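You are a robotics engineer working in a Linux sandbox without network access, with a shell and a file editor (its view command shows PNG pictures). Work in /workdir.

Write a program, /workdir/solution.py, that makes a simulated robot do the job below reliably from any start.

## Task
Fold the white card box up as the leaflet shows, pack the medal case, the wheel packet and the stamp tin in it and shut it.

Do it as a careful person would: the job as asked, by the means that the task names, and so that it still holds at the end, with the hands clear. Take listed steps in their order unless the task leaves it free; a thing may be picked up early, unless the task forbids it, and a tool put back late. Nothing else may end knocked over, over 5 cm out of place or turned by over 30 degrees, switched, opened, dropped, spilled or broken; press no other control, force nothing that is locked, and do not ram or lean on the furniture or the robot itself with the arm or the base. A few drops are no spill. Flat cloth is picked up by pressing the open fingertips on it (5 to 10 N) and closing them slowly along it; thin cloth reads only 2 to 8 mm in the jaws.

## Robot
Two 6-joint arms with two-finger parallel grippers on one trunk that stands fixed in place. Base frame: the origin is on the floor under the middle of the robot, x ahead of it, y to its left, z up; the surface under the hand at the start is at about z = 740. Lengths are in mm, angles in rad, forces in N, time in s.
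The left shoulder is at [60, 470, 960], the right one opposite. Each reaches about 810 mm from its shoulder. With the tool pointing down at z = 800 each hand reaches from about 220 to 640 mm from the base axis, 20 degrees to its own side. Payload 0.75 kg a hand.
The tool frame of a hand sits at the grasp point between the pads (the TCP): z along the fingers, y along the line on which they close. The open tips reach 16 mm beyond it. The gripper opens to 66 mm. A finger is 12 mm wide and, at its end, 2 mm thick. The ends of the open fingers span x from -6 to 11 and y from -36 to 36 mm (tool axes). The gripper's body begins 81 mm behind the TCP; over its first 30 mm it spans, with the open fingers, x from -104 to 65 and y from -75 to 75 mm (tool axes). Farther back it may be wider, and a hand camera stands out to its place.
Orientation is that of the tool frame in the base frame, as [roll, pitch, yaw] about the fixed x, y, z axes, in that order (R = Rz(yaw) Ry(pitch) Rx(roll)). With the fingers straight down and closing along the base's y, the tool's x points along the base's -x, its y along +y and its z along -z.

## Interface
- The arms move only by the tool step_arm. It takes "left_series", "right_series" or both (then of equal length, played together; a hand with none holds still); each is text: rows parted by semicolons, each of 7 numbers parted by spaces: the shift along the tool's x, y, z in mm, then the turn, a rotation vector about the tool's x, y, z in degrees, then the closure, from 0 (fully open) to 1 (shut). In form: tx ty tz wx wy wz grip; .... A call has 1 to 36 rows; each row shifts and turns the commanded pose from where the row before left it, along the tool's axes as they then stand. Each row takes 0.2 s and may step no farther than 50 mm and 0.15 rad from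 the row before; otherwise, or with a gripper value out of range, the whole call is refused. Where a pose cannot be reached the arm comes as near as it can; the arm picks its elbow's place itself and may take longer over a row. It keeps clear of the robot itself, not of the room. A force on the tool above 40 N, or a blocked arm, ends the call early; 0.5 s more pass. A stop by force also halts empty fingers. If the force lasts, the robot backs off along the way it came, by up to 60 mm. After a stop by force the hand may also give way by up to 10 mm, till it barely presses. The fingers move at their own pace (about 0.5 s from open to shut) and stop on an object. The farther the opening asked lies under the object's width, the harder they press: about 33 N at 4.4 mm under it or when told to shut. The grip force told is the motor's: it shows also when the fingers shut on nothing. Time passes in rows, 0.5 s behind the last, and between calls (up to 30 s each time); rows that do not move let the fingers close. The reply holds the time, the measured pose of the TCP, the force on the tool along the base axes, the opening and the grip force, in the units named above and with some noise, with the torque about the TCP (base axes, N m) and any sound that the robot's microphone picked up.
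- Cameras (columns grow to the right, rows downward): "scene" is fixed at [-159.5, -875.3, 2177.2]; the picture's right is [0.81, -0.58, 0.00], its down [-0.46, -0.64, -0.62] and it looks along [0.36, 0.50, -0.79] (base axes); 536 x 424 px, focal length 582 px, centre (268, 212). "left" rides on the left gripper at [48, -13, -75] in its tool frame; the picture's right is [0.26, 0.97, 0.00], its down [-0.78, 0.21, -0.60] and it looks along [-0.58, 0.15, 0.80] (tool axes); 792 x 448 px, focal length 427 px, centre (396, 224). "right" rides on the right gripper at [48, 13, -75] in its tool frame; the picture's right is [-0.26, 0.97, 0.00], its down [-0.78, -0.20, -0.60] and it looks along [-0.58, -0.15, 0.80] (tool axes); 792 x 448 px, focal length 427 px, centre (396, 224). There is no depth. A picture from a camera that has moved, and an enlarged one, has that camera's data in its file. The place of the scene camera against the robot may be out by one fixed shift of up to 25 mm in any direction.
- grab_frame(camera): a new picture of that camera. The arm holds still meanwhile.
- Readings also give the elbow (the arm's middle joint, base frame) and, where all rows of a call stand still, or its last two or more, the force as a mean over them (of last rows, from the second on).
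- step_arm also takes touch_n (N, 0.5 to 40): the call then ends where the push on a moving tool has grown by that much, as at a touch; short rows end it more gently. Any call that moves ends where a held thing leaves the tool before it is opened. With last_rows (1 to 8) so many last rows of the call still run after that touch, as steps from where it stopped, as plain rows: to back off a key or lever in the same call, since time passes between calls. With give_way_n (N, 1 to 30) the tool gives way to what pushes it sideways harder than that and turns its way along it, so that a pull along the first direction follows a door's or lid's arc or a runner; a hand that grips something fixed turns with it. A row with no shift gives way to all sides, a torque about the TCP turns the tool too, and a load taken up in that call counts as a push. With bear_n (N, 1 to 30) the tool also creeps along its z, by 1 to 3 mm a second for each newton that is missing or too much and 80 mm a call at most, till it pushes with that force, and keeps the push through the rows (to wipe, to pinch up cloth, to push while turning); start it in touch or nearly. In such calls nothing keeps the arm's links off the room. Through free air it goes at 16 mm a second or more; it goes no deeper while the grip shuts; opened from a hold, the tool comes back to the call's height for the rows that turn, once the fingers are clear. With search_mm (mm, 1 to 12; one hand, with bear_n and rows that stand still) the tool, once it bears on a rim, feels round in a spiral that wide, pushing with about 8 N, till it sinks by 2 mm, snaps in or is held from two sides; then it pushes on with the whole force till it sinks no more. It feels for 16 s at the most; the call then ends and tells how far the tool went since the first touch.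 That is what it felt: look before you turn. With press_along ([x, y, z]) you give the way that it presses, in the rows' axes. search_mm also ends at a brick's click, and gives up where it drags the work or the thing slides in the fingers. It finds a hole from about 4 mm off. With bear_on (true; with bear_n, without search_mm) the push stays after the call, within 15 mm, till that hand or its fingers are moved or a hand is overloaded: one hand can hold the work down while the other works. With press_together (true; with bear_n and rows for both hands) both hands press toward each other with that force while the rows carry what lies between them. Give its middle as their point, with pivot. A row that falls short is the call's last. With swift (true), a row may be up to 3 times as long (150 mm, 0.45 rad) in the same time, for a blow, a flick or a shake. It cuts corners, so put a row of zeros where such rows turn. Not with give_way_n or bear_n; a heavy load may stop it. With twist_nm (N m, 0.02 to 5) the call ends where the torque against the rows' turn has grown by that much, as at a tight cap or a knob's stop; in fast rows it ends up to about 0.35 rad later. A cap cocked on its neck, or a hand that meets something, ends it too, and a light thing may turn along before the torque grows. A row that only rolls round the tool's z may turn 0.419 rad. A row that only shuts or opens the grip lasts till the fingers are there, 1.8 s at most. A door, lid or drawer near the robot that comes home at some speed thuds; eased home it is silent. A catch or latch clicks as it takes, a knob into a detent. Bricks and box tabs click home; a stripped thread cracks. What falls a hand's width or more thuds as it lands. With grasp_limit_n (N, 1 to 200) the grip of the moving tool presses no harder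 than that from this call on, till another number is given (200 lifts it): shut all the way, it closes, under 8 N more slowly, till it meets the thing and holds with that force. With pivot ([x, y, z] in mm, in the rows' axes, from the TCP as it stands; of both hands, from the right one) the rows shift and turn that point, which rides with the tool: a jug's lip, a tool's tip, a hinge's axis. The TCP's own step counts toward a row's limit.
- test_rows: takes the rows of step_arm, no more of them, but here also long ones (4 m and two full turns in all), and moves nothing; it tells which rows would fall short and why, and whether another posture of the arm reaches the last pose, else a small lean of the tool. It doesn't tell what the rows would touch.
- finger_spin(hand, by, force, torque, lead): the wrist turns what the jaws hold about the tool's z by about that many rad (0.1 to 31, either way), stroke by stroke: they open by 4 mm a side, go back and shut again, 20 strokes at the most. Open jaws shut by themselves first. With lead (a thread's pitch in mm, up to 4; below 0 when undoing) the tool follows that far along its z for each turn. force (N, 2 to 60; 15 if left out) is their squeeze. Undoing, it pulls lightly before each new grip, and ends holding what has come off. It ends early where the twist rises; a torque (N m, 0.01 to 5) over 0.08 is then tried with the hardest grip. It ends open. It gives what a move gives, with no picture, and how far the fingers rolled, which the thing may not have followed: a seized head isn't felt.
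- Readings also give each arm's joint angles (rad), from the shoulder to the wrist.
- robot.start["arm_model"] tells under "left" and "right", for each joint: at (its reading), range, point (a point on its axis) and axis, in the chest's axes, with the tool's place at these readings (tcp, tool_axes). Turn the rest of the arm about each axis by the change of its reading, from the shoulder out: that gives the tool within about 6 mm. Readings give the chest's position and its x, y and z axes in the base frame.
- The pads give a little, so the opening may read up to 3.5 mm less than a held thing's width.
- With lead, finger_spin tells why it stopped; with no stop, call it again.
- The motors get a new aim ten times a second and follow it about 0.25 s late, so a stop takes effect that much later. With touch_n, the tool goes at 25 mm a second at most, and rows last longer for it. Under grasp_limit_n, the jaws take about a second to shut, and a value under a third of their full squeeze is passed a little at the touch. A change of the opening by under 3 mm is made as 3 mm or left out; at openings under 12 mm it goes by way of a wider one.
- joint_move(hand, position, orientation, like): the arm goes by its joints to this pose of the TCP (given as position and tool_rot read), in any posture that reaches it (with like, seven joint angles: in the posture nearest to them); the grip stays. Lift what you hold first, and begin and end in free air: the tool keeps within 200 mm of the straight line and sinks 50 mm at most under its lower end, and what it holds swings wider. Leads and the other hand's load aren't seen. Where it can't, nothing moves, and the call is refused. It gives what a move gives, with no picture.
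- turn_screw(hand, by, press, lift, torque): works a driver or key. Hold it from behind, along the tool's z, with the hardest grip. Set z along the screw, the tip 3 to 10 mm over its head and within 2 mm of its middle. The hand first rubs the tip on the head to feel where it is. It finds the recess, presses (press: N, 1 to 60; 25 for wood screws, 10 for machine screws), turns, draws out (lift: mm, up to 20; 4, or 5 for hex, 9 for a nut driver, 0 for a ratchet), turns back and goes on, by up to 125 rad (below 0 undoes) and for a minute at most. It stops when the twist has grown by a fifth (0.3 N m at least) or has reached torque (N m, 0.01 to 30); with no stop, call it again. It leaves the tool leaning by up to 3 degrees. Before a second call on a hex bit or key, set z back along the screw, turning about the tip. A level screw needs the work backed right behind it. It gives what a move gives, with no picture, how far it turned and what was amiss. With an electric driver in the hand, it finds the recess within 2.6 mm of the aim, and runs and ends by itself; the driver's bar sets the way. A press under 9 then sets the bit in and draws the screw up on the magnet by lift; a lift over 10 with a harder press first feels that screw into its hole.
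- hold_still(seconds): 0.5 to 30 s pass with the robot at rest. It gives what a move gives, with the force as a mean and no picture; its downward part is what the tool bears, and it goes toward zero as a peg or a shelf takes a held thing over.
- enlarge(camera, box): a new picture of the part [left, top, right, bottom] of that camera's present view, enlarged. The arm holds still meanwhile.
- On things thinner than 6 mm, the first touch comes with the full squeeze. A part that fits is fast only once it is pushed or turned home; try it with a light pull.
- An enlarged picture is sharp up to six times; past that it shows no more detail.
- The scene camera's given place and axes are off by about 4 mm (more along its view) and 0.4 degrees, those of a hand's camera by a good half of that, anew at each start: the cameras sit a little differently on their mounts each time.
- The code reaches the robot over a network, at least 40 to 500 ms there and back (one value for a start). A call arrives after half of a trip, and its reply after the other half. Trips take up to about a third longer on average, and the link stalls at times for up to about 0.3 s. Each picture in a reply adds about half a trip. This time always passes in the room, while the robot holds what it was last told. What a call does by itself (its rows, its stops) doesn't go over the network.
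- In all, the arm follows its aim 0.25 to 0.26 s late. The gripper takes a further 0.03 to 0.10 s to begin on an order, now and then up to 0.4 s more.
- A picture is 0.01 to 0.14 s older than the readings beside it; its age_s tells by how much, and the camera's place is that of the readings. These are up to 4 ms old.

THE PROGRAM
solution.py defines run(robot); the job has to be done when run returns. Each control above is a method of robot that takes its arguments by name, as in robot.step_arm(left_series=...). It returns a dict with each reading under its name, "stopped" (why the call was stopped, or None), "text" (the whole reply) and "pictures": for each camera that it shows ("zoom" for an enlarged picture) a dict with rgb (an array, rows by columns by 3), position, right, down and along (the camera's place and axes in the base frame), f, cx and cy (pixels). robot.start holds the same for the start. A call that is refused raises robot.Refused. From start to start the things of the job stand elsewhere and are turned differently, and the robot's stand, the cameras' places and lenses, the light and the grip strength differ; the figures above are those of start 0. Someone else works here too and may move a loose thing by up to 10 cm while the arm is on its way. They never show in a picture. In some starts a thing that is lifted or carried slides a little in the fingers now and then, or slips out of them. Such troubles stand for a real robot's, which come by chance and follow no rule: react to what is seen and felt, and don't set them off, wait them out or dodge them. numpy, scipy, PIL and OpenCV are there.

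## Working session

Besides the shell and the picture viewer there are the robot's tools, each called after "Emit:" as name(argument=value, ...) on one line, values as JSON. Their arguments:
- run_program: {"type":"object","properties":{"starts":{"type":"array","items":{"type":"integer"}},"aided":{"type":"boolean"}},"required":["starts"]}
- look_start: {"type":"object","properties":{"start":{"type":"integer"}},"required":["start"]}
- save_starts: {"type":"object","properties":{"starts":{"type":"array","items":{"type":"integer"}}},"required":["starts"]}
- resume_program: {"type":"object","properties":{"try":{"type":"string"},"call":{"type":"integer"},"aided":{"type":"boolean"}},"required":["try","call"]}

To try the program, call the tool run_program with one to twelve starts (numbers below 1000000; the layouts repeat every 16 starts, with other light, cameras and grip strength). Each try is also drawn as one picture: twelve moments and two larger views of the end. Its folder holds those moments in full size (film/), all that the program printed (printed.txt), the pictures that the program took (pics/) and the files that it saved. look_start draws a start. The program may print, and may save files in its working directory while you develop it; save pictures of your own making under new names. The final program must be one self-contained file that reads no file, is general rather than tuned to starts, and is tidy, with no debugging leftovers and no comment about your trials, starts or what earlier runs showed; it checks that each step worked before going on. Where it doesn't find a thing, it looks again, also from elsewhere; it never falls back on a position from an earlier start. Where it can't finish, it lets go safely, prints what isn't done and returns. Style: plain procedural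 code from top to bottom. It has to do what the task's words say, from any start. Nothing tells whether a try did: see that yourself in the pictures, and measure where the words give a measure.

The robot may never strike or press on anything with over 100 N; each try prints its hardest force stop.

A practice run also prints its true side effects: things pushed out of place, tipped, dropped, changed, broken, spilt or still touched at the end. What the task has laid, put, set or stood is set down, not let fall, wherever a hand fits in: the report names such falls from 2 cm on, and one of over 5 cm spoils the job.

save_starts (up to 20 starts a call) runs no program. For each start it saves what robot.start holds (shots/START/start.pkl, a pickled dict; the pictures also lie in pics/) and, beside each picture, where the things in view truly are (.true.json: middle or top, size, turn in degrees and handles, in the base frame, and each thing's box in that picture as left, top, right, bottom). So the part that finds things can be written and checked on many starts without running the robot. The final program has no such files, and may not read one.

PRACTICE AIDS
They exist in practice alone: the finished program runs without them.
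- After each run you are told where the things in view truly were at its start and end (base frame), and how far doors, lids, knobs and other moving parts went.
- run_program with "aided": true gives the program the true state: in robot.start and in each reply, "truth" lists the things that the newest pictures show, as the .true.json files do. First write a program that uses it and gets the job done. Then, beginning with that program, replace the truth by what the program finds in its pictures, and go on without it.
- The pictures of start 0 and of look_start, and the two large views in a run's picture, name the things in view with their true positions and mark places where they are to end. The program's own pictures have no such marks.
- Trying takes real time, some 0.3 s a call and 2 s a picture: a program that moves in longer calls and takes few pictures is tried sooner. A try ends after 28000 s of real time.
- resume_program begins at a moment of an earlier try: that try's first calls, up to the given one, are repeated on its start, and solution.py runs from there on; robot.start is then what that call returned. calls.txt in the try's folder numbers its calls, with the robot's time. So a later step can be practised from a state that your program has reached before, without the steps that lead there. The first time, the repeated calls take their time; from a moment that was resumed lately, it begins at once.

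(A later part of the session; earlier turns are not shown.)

```bash
cd /workdir/dev; cat x1.py; ls old; ls ../runs | tail -20
```

```text
def over(name,tops,targets,spots,F,low=55,Hf=14):
    t0=time.time(); a0=state['folds'].get(name,0)
    cost,P,tg,T,grip=plan_push(name,[a0,(a0+tops[-1])/2,tops[-1]],targets,spots,state['folds'])
    H=other_hand(P); print(name,'cost %.1f'%cost,P,tg,np.round(T[:,2],2),grip[0],np.round(grip[1][:,2],2),round(time.time()-t0,1))
    hold=lambda z=3,f=0,fx=NO_PUSH: hold_pose(grip,z,fx-f*UP)
    def arc(a,f=0,up=0):
        p,i,_=poke({**state['folds'],name:a},name,tg,T); return at(p+up*UP,T,0,f*i)
    go(H,hold(100)); go(P,arc(a0-12,0,80))
    both(6,**{H:[hold(10)],P:[arc(a0-12,0,20)]}); trim(H,P)
    both(3,**{H:[hold(),hold(3,Hf)],P:[arc(a0-12)]}); a=a0
    par=PANELS[name][0]
    for top in tops:
        o='  '
        for b in np.linspace(a,top,4)[1:]:
            move(P,*[arc(c,F) for c in np.linspace(a,b,4)],step=4); a=b; o+=' %d:%s'%(b,ff(name,par))
        still(25); move(P,*[arc(c,0) for c in np.linspace(top,low,8)],step=5); a=low; print(o,'rest',ff(name,par),true_box())
    both(6,**{H:[hold(),hold(100)],P:[arc(low,0,80)]})
    cheat()
def tool(t): return axes(lean(t,Y),Y)
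def low(y,z,t,op,fy=0,fz=0): return pad_at(vec(0,y,z),tool(t),Y,op,vec(0,fy,fz))
def front_hold(H,P):
    sw=judge(P,[(pad_at(vec(0,-83,25),tool(0),Y,66),[]),(pad_at(vec(0,-83,40),tool(45),Y,66),[])])[1]
    cost,grip,_=choose_hold(H,[(0,vec(0,y,0)) for y in(40,60)],standing(state['folds']),sw); state['grip']=grip
def hold(z=3,f=0,fx=0): return hold_pose(state['grip'],z,-fx*Y-f*UP)
def out(c,a,r):
    a=np.radians(a); rad,i=-np.cos(a)*Y+np.sin(a)*UP,np.cos(a)*UP+np.sin(a)*Y; return vec(0,c,1.5)+r*rad-1.5*i,rad,i
def precrease(P='right',H='left',top=165,Hf=16):
    op=30; L=49.8; N=13; T=tool(6); c=-133
    def flat(o,h,f=0,dn=0): return pad_at(out(c,0,L+o)[0]+h*UP,T,Y,op,f*Y-dn*UP)
    def arc(a,f,t): p,r,i=out(c,a,L); return pad_at(p,T,Y,op,-f*r+t*i)
    def arc2(a,f):
        p,r,i=out(c,a,L); p=p-9*UP if a<=90 else out(c,a,L-9)[0]+(a-90)/90*4*UP
        if a<45: i=unit(i-r*(45-a)/30)
        return pad_at(p,T,Y,op,f*i)
    front_hold(H,P)
    go(H,hold(90)); go(P,flat(10,70))
    both(6,**{H:[hold(12)],P:[flat(10,12)]}); trim(H,P)
    both(3,**{H:[hold(),hold(3,Hf)],P:[flat(10,0),flat(10,0,0,9)]}); o='  dn %s'%err(P)
    both(3,**{H:[hold(3,Hf,6)],P:[flat(0,0,12,7)]}); o+=' in %s'%err(P)
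    both(3,**{H:[hold(3,Hf,N*.5)],P:[flat(0,0,N,4),flat(0,0,N,0)]}); o+=' un %s'%err(P)
    for a in(10,25,40,55,70,85): move(P,arc(a,N-a/10,min(a*.15,3)),step=3); o+=' %s'%ff(*W)
    both(3,**{H:[hold(3,Hf)],P:[arc(a,0,0),flat(-20,50),flat(6,40),flat(6,4)]})
    o+=' rest '+ff(*W)
    move(P,flat(6,2),flat(0,4),step=3)
    move(P,*[arc2(a,4) for a in np.linspace(40,top,6)],step=3); o+=' %s %s'%(ff(*W),err(P))
    move(P,*[arc2(a,0) for a in np.linspace(top,70,5)],flat(-10,45),flat(-10,90),step=4)
    print(o,'rest',ff(*W),ff(*E),true_box())
def raise_front(P='right',H='left',Hf=16):
    L=49.5
    def arc(a,r,f,t): p,rad,i=out(-81.5,a,r); return pad_at(p,tool(45),Y,66,-f*rad+t*i)
    move(P,low(-160,110,6,66),low(-175,70,45,66),low(-142,30,45,66),low(-142,8,45,66)); trim(P)
    move(P,low(-142,1.4,45,66),low(-142,1.4,45,66,0,-8),step=3); o='dn %s'%err(P)
    both(3,**{H:[hold(3,Hf,6)],P:[low(-131,1.4,45,66,12,-6)]}); o+=' in %s %s'%(err(P),ff(*W))
    move(P,low(-131,1.4,45,66,12,0),*[arc(a,L,12-a/5,4) for a in(10,20,30)],step=3); print(o,ff(*W)); o=''
    for a,r in((35,42),(50,40),(65,40),(80,40),(92,41)): move(P,arc(a,r,0,6),step=3); o+=' %d:%s,%s'%(a,ff(*W),ff(*E))
    print(o,true_box())
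def press_ears(P='right'):
    opts=[(abs(t)*.05,axes(lean(t,Y),r*X)) for t in(0,15,30) for r in(1,-1)]
    def pose(T,z,f=0): return at(vec(0,-81,z)-3.5*T[:,0],T,66,-f*UP)
    cost,T,_=choose(P,opts,lambda T:[(pose(T,40),[]),(pose(T,100),[])]); print(cost,T[:,2],T[:,1])
    go(P,pose(T,110)); move(P,pose(T,62)); trim(P)
    move(P,pose(T,38),pose(T,38,5),step=3); print(ff(*E),err(P)); move(P,pose(T,110)); print(ff(*E))
def tuck(psi,f,r=38):
    a=np.radians(psi); y,z=-74.7+r*np.cos(a)+1.5*np.sin(a),49.5-r*np.sin(a)+1.5*np.cos(a)
    t=np.radians(np.interp(psi,(-30,0,30,70),(38,18,5,-3))); op=(y+83)/np.cos(t)
    return low(-83,z-op*np.sin(t),np.degrees(t),op,np.interp(psi,(0,60),(5,1)),-f)
def tuck(psi,z0,f,fy,r=33):
    a=np.radians(psi); y,z=-74.7+r*np.cos(a)+1.5*np.sin(a),49.5-r*np.sin(a)+1.5*np.cos(a)
    return low(-83,z0,np.degrees(np.arctan2(z-z0,y+83)),np.hypot(z-z0,y+83),fy,-f)
def stiffness(hand,q):
    tips=[p+TIP*R[:,2] for p,R in (forward(hand,q+d) for d in np.vstack([np.zeros(6),1e-4*np.eye(6)]))]
    J=(np.array(tips[1:])-tips[0])/1e-4
    return np.linalg.inv(J.T@(J/STIFFNESS[:,None]))
def miss(hand):
    (p,R),(pa,Ra)=pose_now(hand),pose_aimed(hand); return pa+TIP*Ra[:,2]-p-TIP*R[:,2]
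def follow(hand,poses,limit=8,gain=.7,extra=NO_PUSH,log=None):
    for p,R,op,push in poses:
        move(hand,(p,R,op,push+extra),step=3)
        if log: print('   ',log(),err(hand),np.round(rot_z(-state['box'][2])@(push+extra),1))
        extra=extra+gain*stiffness(hand,state['aim'][hand])@miss(hand); extra=extra*min(1,limit/(np.linalg.norm(extra)+1e-9))
    return extra
def pinch_side(P,s,y=-30):
    opts=[(abs(t)*.05,(t,r)) for t in range(-30,31,10) for r in(1,-1)]
    def pose(o,z,op,tilt=0):
        Q=rot_y(np.radians(-s*tilt)); return at(vec(86.6*s,y,1.5)+Q@vec(0,0,z),Q@axes(lean(o[0],Y),o[1]*X),op)
    cost,o,_=choose(P,opts,lambda o:[(pose(o,25,30),[]),(pose(o,90,30),[])]); print(cost,o)
    go(P,pose(o,100,36,-6)); move(P,pose(o,60,36,-6)); trim(P)
    move(P,pose(o,24,36,-6),pose(o,24,16,0),pose(o,24,0,6),step=4); still(.5); print(ff(*E),err(P),opn(P))
    move(P,pose(o,24,30,0),pose(o,100,30,0),step=6); print(ff(*E))
def raise_front(P='right',H='left',Hf=16):
    L=49.5
    def arc(a,r,f,t): p,rad,i=out(-81.5,a,r); return pad_at(p,tool(45),Y,66,-f*rad+t*i)
    go(P,low(-175,90,45,66)); move(P,low(-175,70,45,66),low(-142,30,45,66),low(-142,8,45,66)); trim(P)
    move(P,low(-142,1.4,45,66),low(-142,1.4,45,66,0,-8),step=3); o='dn %s'%err(P)
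    both(3,**{H:[hold(3,Hf,6)],P:[low(-131,1.4,45,66,12,-6)]}); o+=' in %s %s'%(err(P),ff(*W))
    move(P,low(-131,1.4,45,66,12,0),*[arc(a,L,12-a/5,4) for a in(10,20,30)],step=3); print(o,ff(*W)); o=''
    return follow(P,[arc(a,r,0,3) for a,r in((35,40),(45,37),(55,37),(65,37),(75,36),(83,33),(90,30))],log=lambda:ff(*W)+' '+ff(*E))
def raise_front(P='right',H='left',Hf=16):
    L=49.5; log=lambda:ff(*W)+' '+ff(*E)
    def arc(a,r,f,t,tl=45): p,rad,i=out(-81.5,a,r); return pad_at(p,tool(tl),Y,66,-f*rad+t*i)
    go(P,low(-175,90,45,66)); move(P,low(-175,70,45,66),low(-142,30,45,66),low(-142,8,45,66)); trim(P)
    move(P,low(-142,1.4,45,66),low(-142,1.4,45,66,0,-8),step=3); o='dn %s'%err(P)
    both(3,**{H:[hold(3,Hf,6)],P:[low(-131,1.4,45,66,12,-6)]}); o+=' in %s %s'%(err(P),ff(*W))
    move(P,low(-131,1.4,45,66,12,0),*[arc(a,L,12-a/5,4) for a in(10,20,30)],step=3); print(o,ff(*W)); o=''
    move(P,*[arc(a,L,12-a/6,4) for a in(40,50,60,68)],step=3); print(log(),err(P))
    both(4,**{H:[hold(3,Hf,2)],P:[arc(68,L,0,0),arc(50,L+3,0,0),low(-135,35,45,66),low(-130,22,50,66)]}); print(log(),err(P)); trim(P); save('b')
    return follow(P,[arc(a,r,0,(a-30)/20,50) for a,r in((35,37),(45,37),(55,37),(65,37),(75,37),(83,35),(89,32))],gain=.5,log=log)
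def lift(name,shifts,spots,N=13,tilt=6,Hf=17,op=30,top=140,F=5):
    t0=time.time(); cost,P,shift,T,grip=plan_raise(name,[(0,s) for s in shifts],spots,state['folds'],tilt)
    H=other_hand(P); print(name,'cost %.1f'%cost,P,shift,np.round(T[:,2],2),grip[0],np.round(grip[1][:,2],2),round(time.time()-t0,1))
    _,n,along,L=crease(name); par=PANELS[name][0]
    hold=lambda z=3,f=0,fx=0: hold_pose(grip,z,fx*n-f*UP)
    def flat(out,h,f=0,dn=0): return pad_at(outside(name,0,L+out,shift)[0]+h*UP,T,-n,op,-f*n-dn*UP)
    def arc(a,f,t):
        p,r,i=outside(name,a,L,shift); return pad_at(p,T,-n,op,-f*r+t*i)
    def arc2(a,f):
        p,r,i=outside(name,a,L,shift)
        p=p-9*UP if a<=90 else outside(name,a,L-9,shift)[0]
        if a<45: i=unit(i-r*(45-a)/30)
        return pad_at(p,T,-n,op,f*i)
    go(H,hold(100)); go(P,flat(10,90))
    both(6,**{H:[hold(14)],P:[flat(10,12)]}); trim(H,P)
    both(3,**{H:[hold(),hold(3,Hf)],P:[flat(10,0),flat(10,0,0,9)]}); o='  dn %s'%err(P)
    both(3,**{H:[hold(3,Hf,N*.5)],P:[flat(0,0,N,7)]}); o+=' in %s'%err(P)
    move(P,flat(0,0,N,4),flat(0,0,N,0),*[arc(a,N,min(a*.3,6)) for a in(8,16,24,32,40,48)],step=3); o+=' '+ff(name,par)
    both(3,**{H:[hold(3,Hf)],P:[arc(48,0,0),flat(6,34),flat(6,4)]})
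    print(o,'rest',ff(name),true_box()); o='  '
    move(P,flat(6,2),flat(0,2),step=3); e=NO_PUSH
    for a in np.linspace(25,top,7):
        e=follow(P,[arc2(a,F*min(1,a/120))],8,.5,e); o+=' %d:%s %s'%(a,ff(name),err(P))
    move(P,*[arc2(a,0) for a in np.linspace(top,70,6)],step=4)
    print(o,'rest',ff(name),true_box())
    both(6,**{H:[hold(),hold(100)],P:[flat(-15,40),flat(-15,100)]})
    cheat()
def lift_test(name,shifts,spots,trials,Hf=18,op=30):
    cost,P,shift,T,grip=plan_raise(name,[(0,s) for s in shifts],spots,state['folds'],6)
    H=other_hand(P); print(name,'cost %.1f'%cost,P,shift,np.round(T[:,2],2),grip[0],np.round(grip[1][:,2],2))
    _,n,along,L=crease(name); par=PANELS[name][0]
    hold=lambda z=3,f=0,fx=0: hold_pose(grip,z,fx*n-f*UP)
    def flat(out,h,f=0,dn=0): return pad_at(outside(name,0,L+out,shift)[0]+h*UP,T,-n,op,-f*n-dn*UP)
    def arc(a,f,t):
        p,r,i=outside(name,a,L,shift); return pad_at(p,T,-n,op,-f*r+t*i)
    go(H,hold(100)); go(P,flat(10,90))
    both(6,**{H:[hold(14)],P:[flat(10,12)]}); trim(H,P)
    for N in trials:
        both(3,**{H:[hold(),hold(3,Hf)],P:[flat(10,0),flat(10,0,0,9)]}); o='N %d dn %s'%(N,err(P))
        both(3,**{H:[hold(3,Hf,N*.55)],P:[flat(0,0,N,7)]}); o+=' in %s'%err(P)
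        move(P,flat(0,0,N,4),flat(0,0,N,0),step=3); print(o,' un %s'%err(P),boxF(P))
        for a in(4,8,12,16,24,32,40):
            move(P,arc(a,N,min(a*.3,6)),step=3); print('  ',a,ff(name,par),np.round(tipb(P)-(rot_z(-state['box'][2])@(arc(0,0,0)[0]+TIP*arc(0,0,0)[1][:,2]-box_frame(state['box'])[1])),1),boxF(P))
        both(3,**{H:[hold(3,Hf)],P:[arc(40,0,0),flat(10,34),flat(10,12)]}); print('rest',ff(name),true_box())
        if truth()[1].get(name,0)>4: break
def lift(name,shifts,spots,N=14,tilt=6,Hf=17,op=30,top=140,F=5):
    t0=time.time(); cost,P,shift,T,grip=plan_raise(name,[(0,s) for s in shifts],spots,state['folds'],tilt)
    H=other_hand(P); print(name,'cost %.1f'%cost,P,shift,np.round(T[:,2],2),grip[0],np.round(grip[1][:,2],2),round(time.time()-t0,1))
    _,n,along,L=crease(name); par=PANELS[name][0]
    hold=lambda z=3,f=0,fx=0: hold_pose(grip,z,fx*n-f*UP)
    def flat(out,h,f=0,dn=0): return pad_at(outside(name,0,L+out,shift)[0]+h*UP,T,-n,op,-f*n-dn*UP)
    def arc(a,f,t,drop=0):
        p,r,i=outside(name,a,L,shift)
        p=p-drop*UP if a<=90 else outside(name,a,L-drop,shift)[0]
        return pad_at(p,T,-n,op,-f*r+t*i)
    go(H,hold(100)); go(P,flat(10,90))
    both(6,**{H:[hold(14)],P:[flat(10,12)]}); trim(H,P)
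    both(3,**{H:[hold(),hold(3,Hf)],P:[flat(10,0),flat(10,0,0,9)]}); o='  dn %s'%err(P)
    both(3,**{H:[hold(3,Hf,N*.5)],P:[flat(0,0,N,7)]}); o+=' in %s'%err(P)
    move(P,flat(0,0,N,4),flat(0,0,N,0),*[arc(a,N,min(a*.3,5)) for a in(9,18,28)],step=4); o+=' %s %s'%(ff(name,par),err(P))
    keep=state['trim'][P]; k=rise(P,arc(28,N,5)); o+=' rise%d %s %s'%(k,ff(name),err(P)); state['trim'][P]=keep
    both(4,**{H:[hold(3,Hf)],P:[arc(28,0,0),flat(8,20),flat(8,0),flat(8,0,0,6)]}); o+=' rest '+ff(name)
    both(3,**{H:[hold(3,Hf,5)],P:[flat(0,0,10,4)]}); o+=' in %s %s'%(err(P),ff(name))
    move(P,flat(0,0,10,0),arc(18,10,3,5),arc(30,8,3,6),step=4); o+=' %s %s'%(ff(name),err(P))
    k=rise(P,arc(30,8,3,6)); move(P,arc(42,5,3,8),step=4); o+=' rise%d %s %s'%(k,ff(name),err(P)); state['trim'][P]=keep
    print(o,true_box()); o='  '; e=NO_PUSH
    for a in np.linspace(60,top,6):
        e=follow(P,[arc(a,0,F*min(1,a/120),9)],8,.5,e); o+=' %d:%s %s'%(a,ff(name),err(P))
    both(4,**{H:[hold(3,Hf)],P:[arc(a,0,0,9) for a in np.linspace(top,70,6)]})
    print(o,'rest',ff(name),true_box())
    both(6,**{H:[hold(),hold(100)],P:[flat(-15,40),flat(-15,100)]})
    cheat()

def rise(hand,pose,limit=9,tries=4):
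    """go to pose and add lift until the tips are as high as asked"""
    p,R,op,push=pose; extra=0; K=stiffness(hand,state['aim'][hand])
    for k in range(tries):
        lack=miss(hand)[2]
        if lack<2.5: break
        extra+=min(lack*.7,6); move(hand,(p+extra*UP,R,op,push),step=3) if False else None
        state['trim'][hand]=state['trim'][hand]-(inverse(hand,p+min(lack*.7,6)*UP,R,like=state['aim'][hand],strict=False)-inverse(hand,p,R,like=state['aim'][hand],strict=False))
        move(hand,pose)
    return k
def slip_test(name,P,shift,spots,trials,Hf=17):
    H=other_hand(P); _,n,along,L=crease(name); side_dir=along*np.sign(along@rot_z(-state['box'][2])@(box_frame(state['box'])[1]-shoulder(P)))
    def tool(side,tilt):
        Q=rot(np.radians(tilt)*np.cross(UP,n))
        return min((axes(Q@lean(side,side_dir),r*Q@n) for r in(1,-1)),key=lambda T:judge(P,[(pad_at(outside(name,0,L,shift)[0],T,-n,30),[])])[0])
    js=[judge(P,[(pad_at(outside(name,0,L,shift)[0],tool(s,t),-n,30),[])]) for s,t,N in trials]
    cost,grip,_=choose_hold(H,[(0,s) for s in spots],standing(state['folds']),np.vstack([j[1] for j in js])); print(name,[round(j[0]) for j in js],round(cost),grip[0]); assert cost<25
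    hold=lambda z=3,f=0,fx=0: hold_pose(grip,z,fx*n-f*UP)
    go(H,hold(100)); move(H,hold(14)); trim(H); move(H,hold(),hold(3,Hf),step=3)
    for side,tilt,N in trials:
        T=tool(side,tilt)
        def flat(out,h,f=0,dn=0): return pad_at(outside(name,0,L+out,shift)[0]+h*UP,T,-n,30,-f*n-dn*UP)
        def arc(a,f,t): p,r,i=outside(name,a,L,shift); return pad_at(p,T,-n,30,-f*r+t*i)
        go(P,flat(8,60)); move(P,flat(8,12)); trim(P)
        move(P,flat(8,0),flat(8,0,0,7),step=3)
        both(3,**{H:[hold(3,Hf,4)],P:[flat(0,0,10,5)]}); o='%d %d N%d in %s'%(side,tilt,N,err(P))
        both(3,**{H:[hold(3,Hf,N*.4)],P:[flat(0,0,N,0)]}); z0=tipb(P)[2]
        for a in range(3,23,3):
            move(P,arc(a,N,a*.15),step=1)
            def rec(): w=truth()[1].get(name,0); return ' %.1f(%.1f)'%(w,tipb(P)[2]-z0-L*np.sin(np.radians(w)))
            o+=rec()
            if a==9: still(8); o+=' wait'+rec()
            if np.linalg.norm(err(P)[:2])>9: o+=' slip'; break
        both(3,**{H:[hold(3,Hf)],P:[arc(a,0,0),flat(8,25),flat(8,60)]}); print(o,'rest',ff(name))
    both(6,**{H:[hold(),hold(100)],P:[flat(8,100)]}); cheat()
def pinch(folds,name,spot,way,roll,op,push=NO_PUSH,back=0):
    Q,t=panel_frames({**state['folds'],**folds})[name]; T=axes(Q@way,roll*Q[:,2])
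    return at(Q@vec(*spot,0)+t-back*T[:,2]-2.5*T[:,0],T,op,push)
def best(hand,opts,steps,but,other=None):
    c,o,sw=choose(hand,[(0,o) for o in opts],lambda o:[(p,standing({**state['folds'],**f},but=but)) for f,p in steps(o)],other); print('  plan',hand,'%.1f'%c,o); assert c<30; return o,sw
def press(H,spots,sw,card=None,f=16):
    c,grip,_=choose_hold(H,[(0,vec(*s,0)) for s in spots],card or standing(state['folds']),sw); print('  hold %.1f'%c,grip[0]); assert c<30
    go(H,hold_pose(grip,110)); move(H,hold_pose(grip,12)); trim(H); move(H,hold_pose(grip),hold_pose(grip,3,-f*UP),step=3); state['grip']=grip
def unpress(H): move(H,hold_pose(state['grip']),hold_pose(state['grip'],110))
def true_goods():
    for t in state['reply']['truth']:
        if t['name'] in GOODS:
            c=vec(417,15,0); p=c+rot_z(-.010)@(vec(*t['centre'])-c); state['goods'][t['name']]=vec(p[0]+1.3,p[1]-5.4,np.radians(t['yaw'])-.01)
SLOTS={'medal case':(40,-19),'stamp tin':(-32,-19),'wheel packet':(0,41)}
def pack(name):
    place=state['goods'].pop(name); size=GOODS[name]; card=standing(state['folds'])
    def grasp(o,z,op): 
        T=rot_z(place[2]+o[0]*np.pi/2)@axes(lean(o[1],X),Y); return vec(*place[:2],TABLE+z)-TIP*T[:,2]-3*T[:,0],T,op,NO_PUSH
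    def drop(o,z,op):
        T=rot_z(o[2]*np.pi)@axes(lean(o[1],X),Y); return at(vec(*SLOTS[name],z+3)-3*T[:,0],T,op)
    opts=[(abs(t)*.1,(k,t,f)) for k in range(4) if k%2==0 or size[0]==size[1] for t in range(-40,41,10) for f in(0,1)]
    c,o,_,h=min([(*choose(h,opts,lambda o:[(grasp(o,6,66),card),(grasp(o,100,66),card),(drop(o,100,size[1]),card),(drop(o,6,size[1]+4),card)]),h) for h in HANDS],key=lambda e:e[0])
    print(name,h,round(c),o)
    go(h,grasp(o,110,66)); move(h,grasp(o,30,66)); trim(h); move(h,grasp(o,6,66),step=4); move(h,grasp(o,6,0),grasp_limit_n=12); still(1); print(opn(h))
    move(h,grasp(o,110,0)); go(h,drop(o,110,0)); move(h,drop(o,30,0)); trim(h); move(h,drop(o,6,0),step=4); print(err(h),opn(h))
    move(h,drop(o,6,size[1]+6)); move(h,drop(o,110,size[1]+6),grasp_limit_n=200); play({h:swing_path(h,park_joints(h))})
def corner_pinch(t,r,op=0,back=0):
    T=axes(lean(t,X),r*Y); return at(vec(-55,-78,26)-back*T[:,2],T,op)
def lid_tip(b,l,d,t,op,r,off=0,f=0):
    """upper finger tip on the lid's outer face"""
    Q,o=panel_frames({'back':b,'lid':l})['lid']; T=axes(lean(t,-Y),r*Y); up=-r*T[:,1]
    return at(o+Q@vec(0,129.7+d,-2.5-off)-op/2*up-3.5*T[:,0],T,op,f*Q[:,2])
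def back_tip(b,t,r,f=0,rad=38,dn=0):
    p,_,i=outside('back',b,rad,0); T=axes(lean(t,-Y),r*Y); up=-r*T[:,1]
    return at(p+33*up-3.5*T[:,0],T,66,f*i-dn*UP)
A=('back','lid','flap'); WW=('wing+','wing-'); LID=['back','lid','flap','wing+','wing-']
def peek(tag,*h):
    r=state['robot'].grab_frame(camera='scene'); state['reply']['truth']=r['truth']; b=truth()[0]
    print(tag,ff(*A),ff(*WW),ff('side+','side-'),*[err(x) for x in h],*((np.round(b['centre']),b['yaw'],b['tilt']) if b else ()))
def corner_pinch(t,r,op=0,back=0):
    T=axes(lean(t,X),r*Y); return at(vec(-25,-78,28+back)-3*T[:,0],T,op)
def front_tip(y,z,t,r,f=0,dn=0):
    T=axes(lean(t,Y),r*Y); return at(vec(0,y-2,z)-3.5*T[:,0],T,0,f*Y-dn*UP)

def back_tip(b,t,r,f=0,rad=36,dn=0,op=66):
    p,_,i=outside('back',b,rad,0); T=axes(lean(t,-Y),r*Y); up=-r*T[:,1]
    return at(p+op/2*up-3.5*T[:,0],T,op,f*i-dn*UP)
def wing_pinch(b,l,r,op=0,back=0,t=48):
    Q,o=panel_frames({'back':b,'lid':l})['lid']; T=Q@axes(lean(t,-Y),r*X)
    return at(o+Q@vec(-81.9,222,20)-back*T[:,2]-3*T[:,0],T,op)
def together(step,**poses):
    paths={h:[] for h in poses}; start={h:None for h in poses}
    for k in range(max(map(len,poses.values()))):
        seg={h:straight_path(h,[p[min(k,len(p)-1)]],step,start[h]) for h,p in poses.items()}; n=max(map(len,seg.values()))
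        for h in poses: paths[h]+=[seg[h][int((i+1)*len(seg[h])/n-1e-9)] for i in range(n)]; start[h]=paths[h][-1]
    return play(paths)
def slide2(goal,B,F):
    start=state['box']; way=np.r_[(goal-start)[:2],wrap(goal[2]-start[2])]; g={}
    for h,spot in((B,vec(0,200,0)),(F,vec(0,-50,0))):
        c,g[h],_=choose(h,hold_options([(0,spot)]),lambda grip:[(hold_pose(grip,70),[]),(hold_pose(grip),[]),(carried(hold_pose(grip),goal),[]),(carried(hold_pose(grip,70),goal),[])]); print('  slide',h,round(c))
        go(h,hold_pose(g[h],90))
    together(8,**{h:[hold_pose(g[h],10)] for h in g}); trim(*g)
    together(3,**{h:[hold_pose(g[h]),hold_pose(g[h],CARD,-8*UP)] for h in g})
    def dr(h):
        d=carried(hold_pose(g[h]),goal)[0]-hold_pose(g[h])[0]; return 3*d/max(10,np.linalg.norm(d))
    together(6,**{h:[carried(hold_pose(g[h],CARD,-8*UP),start+way*s,dr(h)) for s in np.linspace(.1,1,10)] for h in g}); print('  ',err(B),err(F))
    state['box']=goal; together(5,**{h:[hold_pose(g[h],CARD,-4*UP),hold_pose(g[h]),hold_pose(g[h],90)] for h in g})
def pry(B,F,s,N=10,top=48):
    n=vec(.367*s,.93,0); Qt=rot(np.radians(6)*np.cross(UP,n))
    def pose(T,a,out=0,h=0,f=0,t=0):
        Q,o=panel_frames({'lid':a})['lid']; return pad_at(o+Q@(vec(100*s,269.3,-1.5)+out*n)+h*UP,T,-n,30,Q@(t*UP-f*n))
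    opts=[(abs(side)*.1,axes(Qt@lean(side,np.cross(UP,n)),r*Qt@n)) for side in(-20,-10,0,10,20) for r in(1,-1)]
    c,T,sw=choose(B,opts,lambda T:[(pose(T,0),[]),(pose(T,top),[])])
    c2,grip,_=choose(F,[(0.04*t,(vec(33*s,108,0),axes(lean(t,Y),r*X))) for t in(10,25,40) for r in(1,-1)],lambda g:[(hold_pose(g),standing({'lid':top})),(hold_pose(g,70),[])],sw); print('pry',round(c),round(c2))
    hold=lambda z=3,f=0,fx=0: hold_pose(grip,z,fx*n-f*UP)
    go(F,hold(100)); go(B,pose(T,0,10,90)); together(6,**{F:[hold(14)],B:[pose(T,0,10,12)]}); trim(F,B)
    together(3,**{F:[hold(),hold(3,15)],B:[pose(T,0,10),pose(T,0,10,0,0,-8)]}); o='  dn %s'%err(B)
    together(3,**{F:[hold(3,15,N*.5)],B:[pose(T,0,0,0,N,-6)]}); o+=' in %s'%err(B)
    move(B,pose(T,0,0,0,N,0),step=3); a0=0
    for a in(4,10,20,34,top):
        move(B,*[pose(T,b,0,0,N,min(b/15,1.3)) for b in np.linspace(a0,a,3)[1:]],step=4); a0=a; o+=' %d:%s %s'%(a,ff('lid'),err(B))
    still(15); print(o,ff('lid'))
    together(4,**{F:[hold(3,15)],B:[pose(T,top*.7,0,0,3),pose(T,top*.6,10),pose(T,top*.6,25,40)]}); move(F,hold(),hold(100))
def wedge(name,y,B,F,spots,top=60):
    """push a side that hangs in the air up with the shut fingers"""
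    s=1 if name[-1]=='+' else -1; beta=state['folds']['lid']-4; Qb=rot_x(np.radians(-beta)); c0=vec(0,129.7,1.5)
    def pose(T,a,f=0,out=0,up=0):
        p,r,i=outside(name,a,48,y*-s); p=c0+Qb@(p-c0); tip=p+10*T[:,2]+(7+out)*s*X+up*UP
        return at(tip,T,0,f*unit(-s*X+.5*UP))
    opts=[(abs(side)*.05,axes(lean(side,Y),r*X)) for side in range(-45,46,9) for r in(1,-1)]; plans=[]
    for F in HANDS:
        c,T,sw=choose(F,opts,lambda T:[(pose(T,0,0,10),[]),(pose(T,top),[]),(pose(T,0,0,10,60),[])]); B=other_hand(F)
        c2,grip,_=choose_hold(B,[(0,vec(*p,0)) for p in spots],[],sw); plans.append((c+c2,c,c2,T,grip,F,B))
    _,c,c2,T,grip,F,B=min(plans,key=lambda p:p[0]); print(F,end=' '); print(name,'%.0f %.0f'%(c,c2),T is not None and T[:,2],grip and (grip[0],grip[1][:,2]))
    go(B,hold_pose(grip,110)); move(B,hold_pose(grip,40)); trim(B); move(B,hold_pose(grip),hold_pose(grip,3,-16*UP),step=3); print('  tilt',ff('lid','back'),truth()[0] and truth()[0]['tilt'])
    go(F,pose(T,0,0,12,80)); move(F,pose(T,0,0,12)); trim(F); o='  '
    for a in(0,15,30,45,top):
        move(F,pose(T,a,min(4,a/5)),step=3); o+=' %d:%s %s'%(a,ff(name,'lid'),err(F))
    still(10); print(o); move(F,pose(T,30),pose(T,10,0,10),pose(T,10,0,10,80)); move(B,hold_pose(grip),hold_pose(grip,110))
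def carry(goal,B):
    start=state['box']; way=np.r_[(goal-start)[:2],wrap(goal[2]-start[2])]; f={'flap':max(0,30-state['folds']['lid'])}
    P=lambda r,op=0,back=0: pinch(f,'flap',(0,305),-Y,r,op,back=back)
    r,_=best(B,(1,-1),lambda r:[({},P(r)),({},carried(P(r),goal))],LID)
    go(B,P(r,40,70)); trim(B); move(B,P(r,40)); move(B,P(r)); print('  carry',opn(B))
    move(B,*[carried(P(r),start+way*s) for s in np.linspace(.2,1,5)]); state['box']=goal; move(B,P(r,40)); move(B,P(r,40,70))
def run(robot):
    load(robot); cheat(); flip=abs(state['box'][2])>1.5; B,F=('right','left') if flip else ('left','right'); m=-1 if flip else 1
    pry(B,F,-m,top=66); state['folds']['lid']=30; cheat()
    if state['folds']['lid']<10: return
    carry(vec(405,-115*m,np.pi*flip),B); cheat(); save('b')
    for name,s in(('side+',1),('side-',-1)):
        wedge(name,50,B,F,[(x*s,y) for x in(-50,-10) for y in(152,165)]); cheat()
    save('c')
cal1.py
cal2.py
e1.py
e2.py
e3.py
fr.py
kin.py
lib0.py
model.py
outl.py
piv.py
rect.py
x_close_071.py
058_start15
059_start0
059_start1
059_start3
059_start5
059_start9
060_start9
061_start15
062_start15
063_start15
064_start15
065_start15
066_start15
067_start15
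068_start15
069_start15
070_start15
071_start15
072_start0
073_start0
```

```bash
cd /workdir; ls runs/073_start0 runs/073_start0/film runs/073_start0/pics; cat runs/073_start0/printed.txt; cat runs/073_start0/calls.txt | tail -50
```

```text
runs/073_start0:
calls.txt
film
film.png
pics
printed.txt
solution.py
state_b.pkl
state_c.pkl

runs/073_start0/film:
00_116s.png
01_122s.png
02_130s.png
03_145s.png
04_176s.png
05_191s.png
06_198s.png
07_220s.png
08_246s.png
09_262s.png
10_282s.png
11_295s.png

runs/073_start0/pics:
072_scene.json
072_scene.png
093_scene.json
093_scene.png
102_scene.json
102_scene.png
121_scene.json
121_scene.png
138_scene.json
138_scene.png
  box [442. -84.] 19 
pry 1 2
  dn [-0.1  0.5 -0.8] in [ 0.9 -0.6 -0.8] 4:3 [ 1.4 -1.2 -3.1] 10:10 [ 1.6 -0.9 -1.3] 20:19 [ 1.5 -0.4 -2.6] 34:35 [ 1.9 -2.4  1.2] 66:66 [ 8.1  3.  -8.9] 66
  box [442. -84.] 19 lid=31 wing-=1
  plan left 3.7 -1
  carry 1.7/33N
  (side+~1)  box [ 402. -117.] 0 lid=31 wing-=1
saved b 197.7
right side+ 11 0 [ 0.    0.71 -0.71] (array([-50., 152.,   0.]), array([ 0.09, -0.15, -0.98]))
  tilt 18/-2 15
   0:0/14 [ 7.3 -6.5  2.9] 15:0/17 [ 6.5 -7.4  3.9] 30:0/20 [ 7.1 -8.5  4.9] 45:0/23 [ 10.  -11.6   4.9] 60:1/24 [ 15.3 -17.    5. ]
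  box [ 390. -122.] -5 back=-2 front ear+=1 lid=24 wing-=1
right side- 39 1 [ 0.  0. -1.] (array([ 10., 165.,   0.]), array([-0.  , -0.17, -0.98]))
  tilt 14/-2 11
   0:0/14 [-0.2 -0.3  0.2] 15:0/14 [ 6.9 -0.3  1.4] 30:0/14 [13.1 -1.2  2.5] 45:0/14 [11.5 -1.   2.4] 60:0/14 [11.6 -1.2  3.9]
  box [ 390. -122.] -5 back=-2 front ear+=1 lid=14 wing-=1
saved c 295.1
59 136.8 s step_arm
60 137.8 s step_arm
61 139.1 s step_arm
62 140.5 s step_arm
63 142.7 s step_arm
64 145.3 s step_arm
65 149.9 s step_arm
66 165.5 s hold_still
67 172.3 s step_arm
68 176.2 s step_arm
69 180.6 s step_arm
70 180.6 s grab_frame
71 185.1 s step_arm
72 187.4 s step_arm
73 188.4 s step_arm
74 191.0 s step_arm
75 191.9 s step_arm
76 194.3 s step_arm
77 197.7 s step_arm
78 197.7 s grab_frame
79 202.2 s step_arm
80 204.5 s step_arm
81 208.5 s step_arm
82 212.7 s step_arm
83 215.5 s step_arm
84 216.8 s step_arm
85 218.4 s step_arm
86 219.9 s step_arm
87 221.5 s step_arm
88 223.1 s step_arm
89 233.6 s hold_still
90 237.6 s step_arm
91 241.8 s step_arm
92 246.2 s step_arm
93 246.2 s grab_frame
94 250.8 s step_arm
95 253.2 s step_arm
96 257.2 s step_arm
97 261.5 s step_arm
98 264.1 s step_arm
99 265.5 s step_arm
100 267.0 s step_arm
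101 268.7 s step_arm
102 270.2 s step_arm
103 271.8 s step_arm
104 282.4 s hold_still
105 286.4 s step_arm
106 290.5 s step_arm
107 295.1 s step_arm
108 295.2 s grab_frame
```

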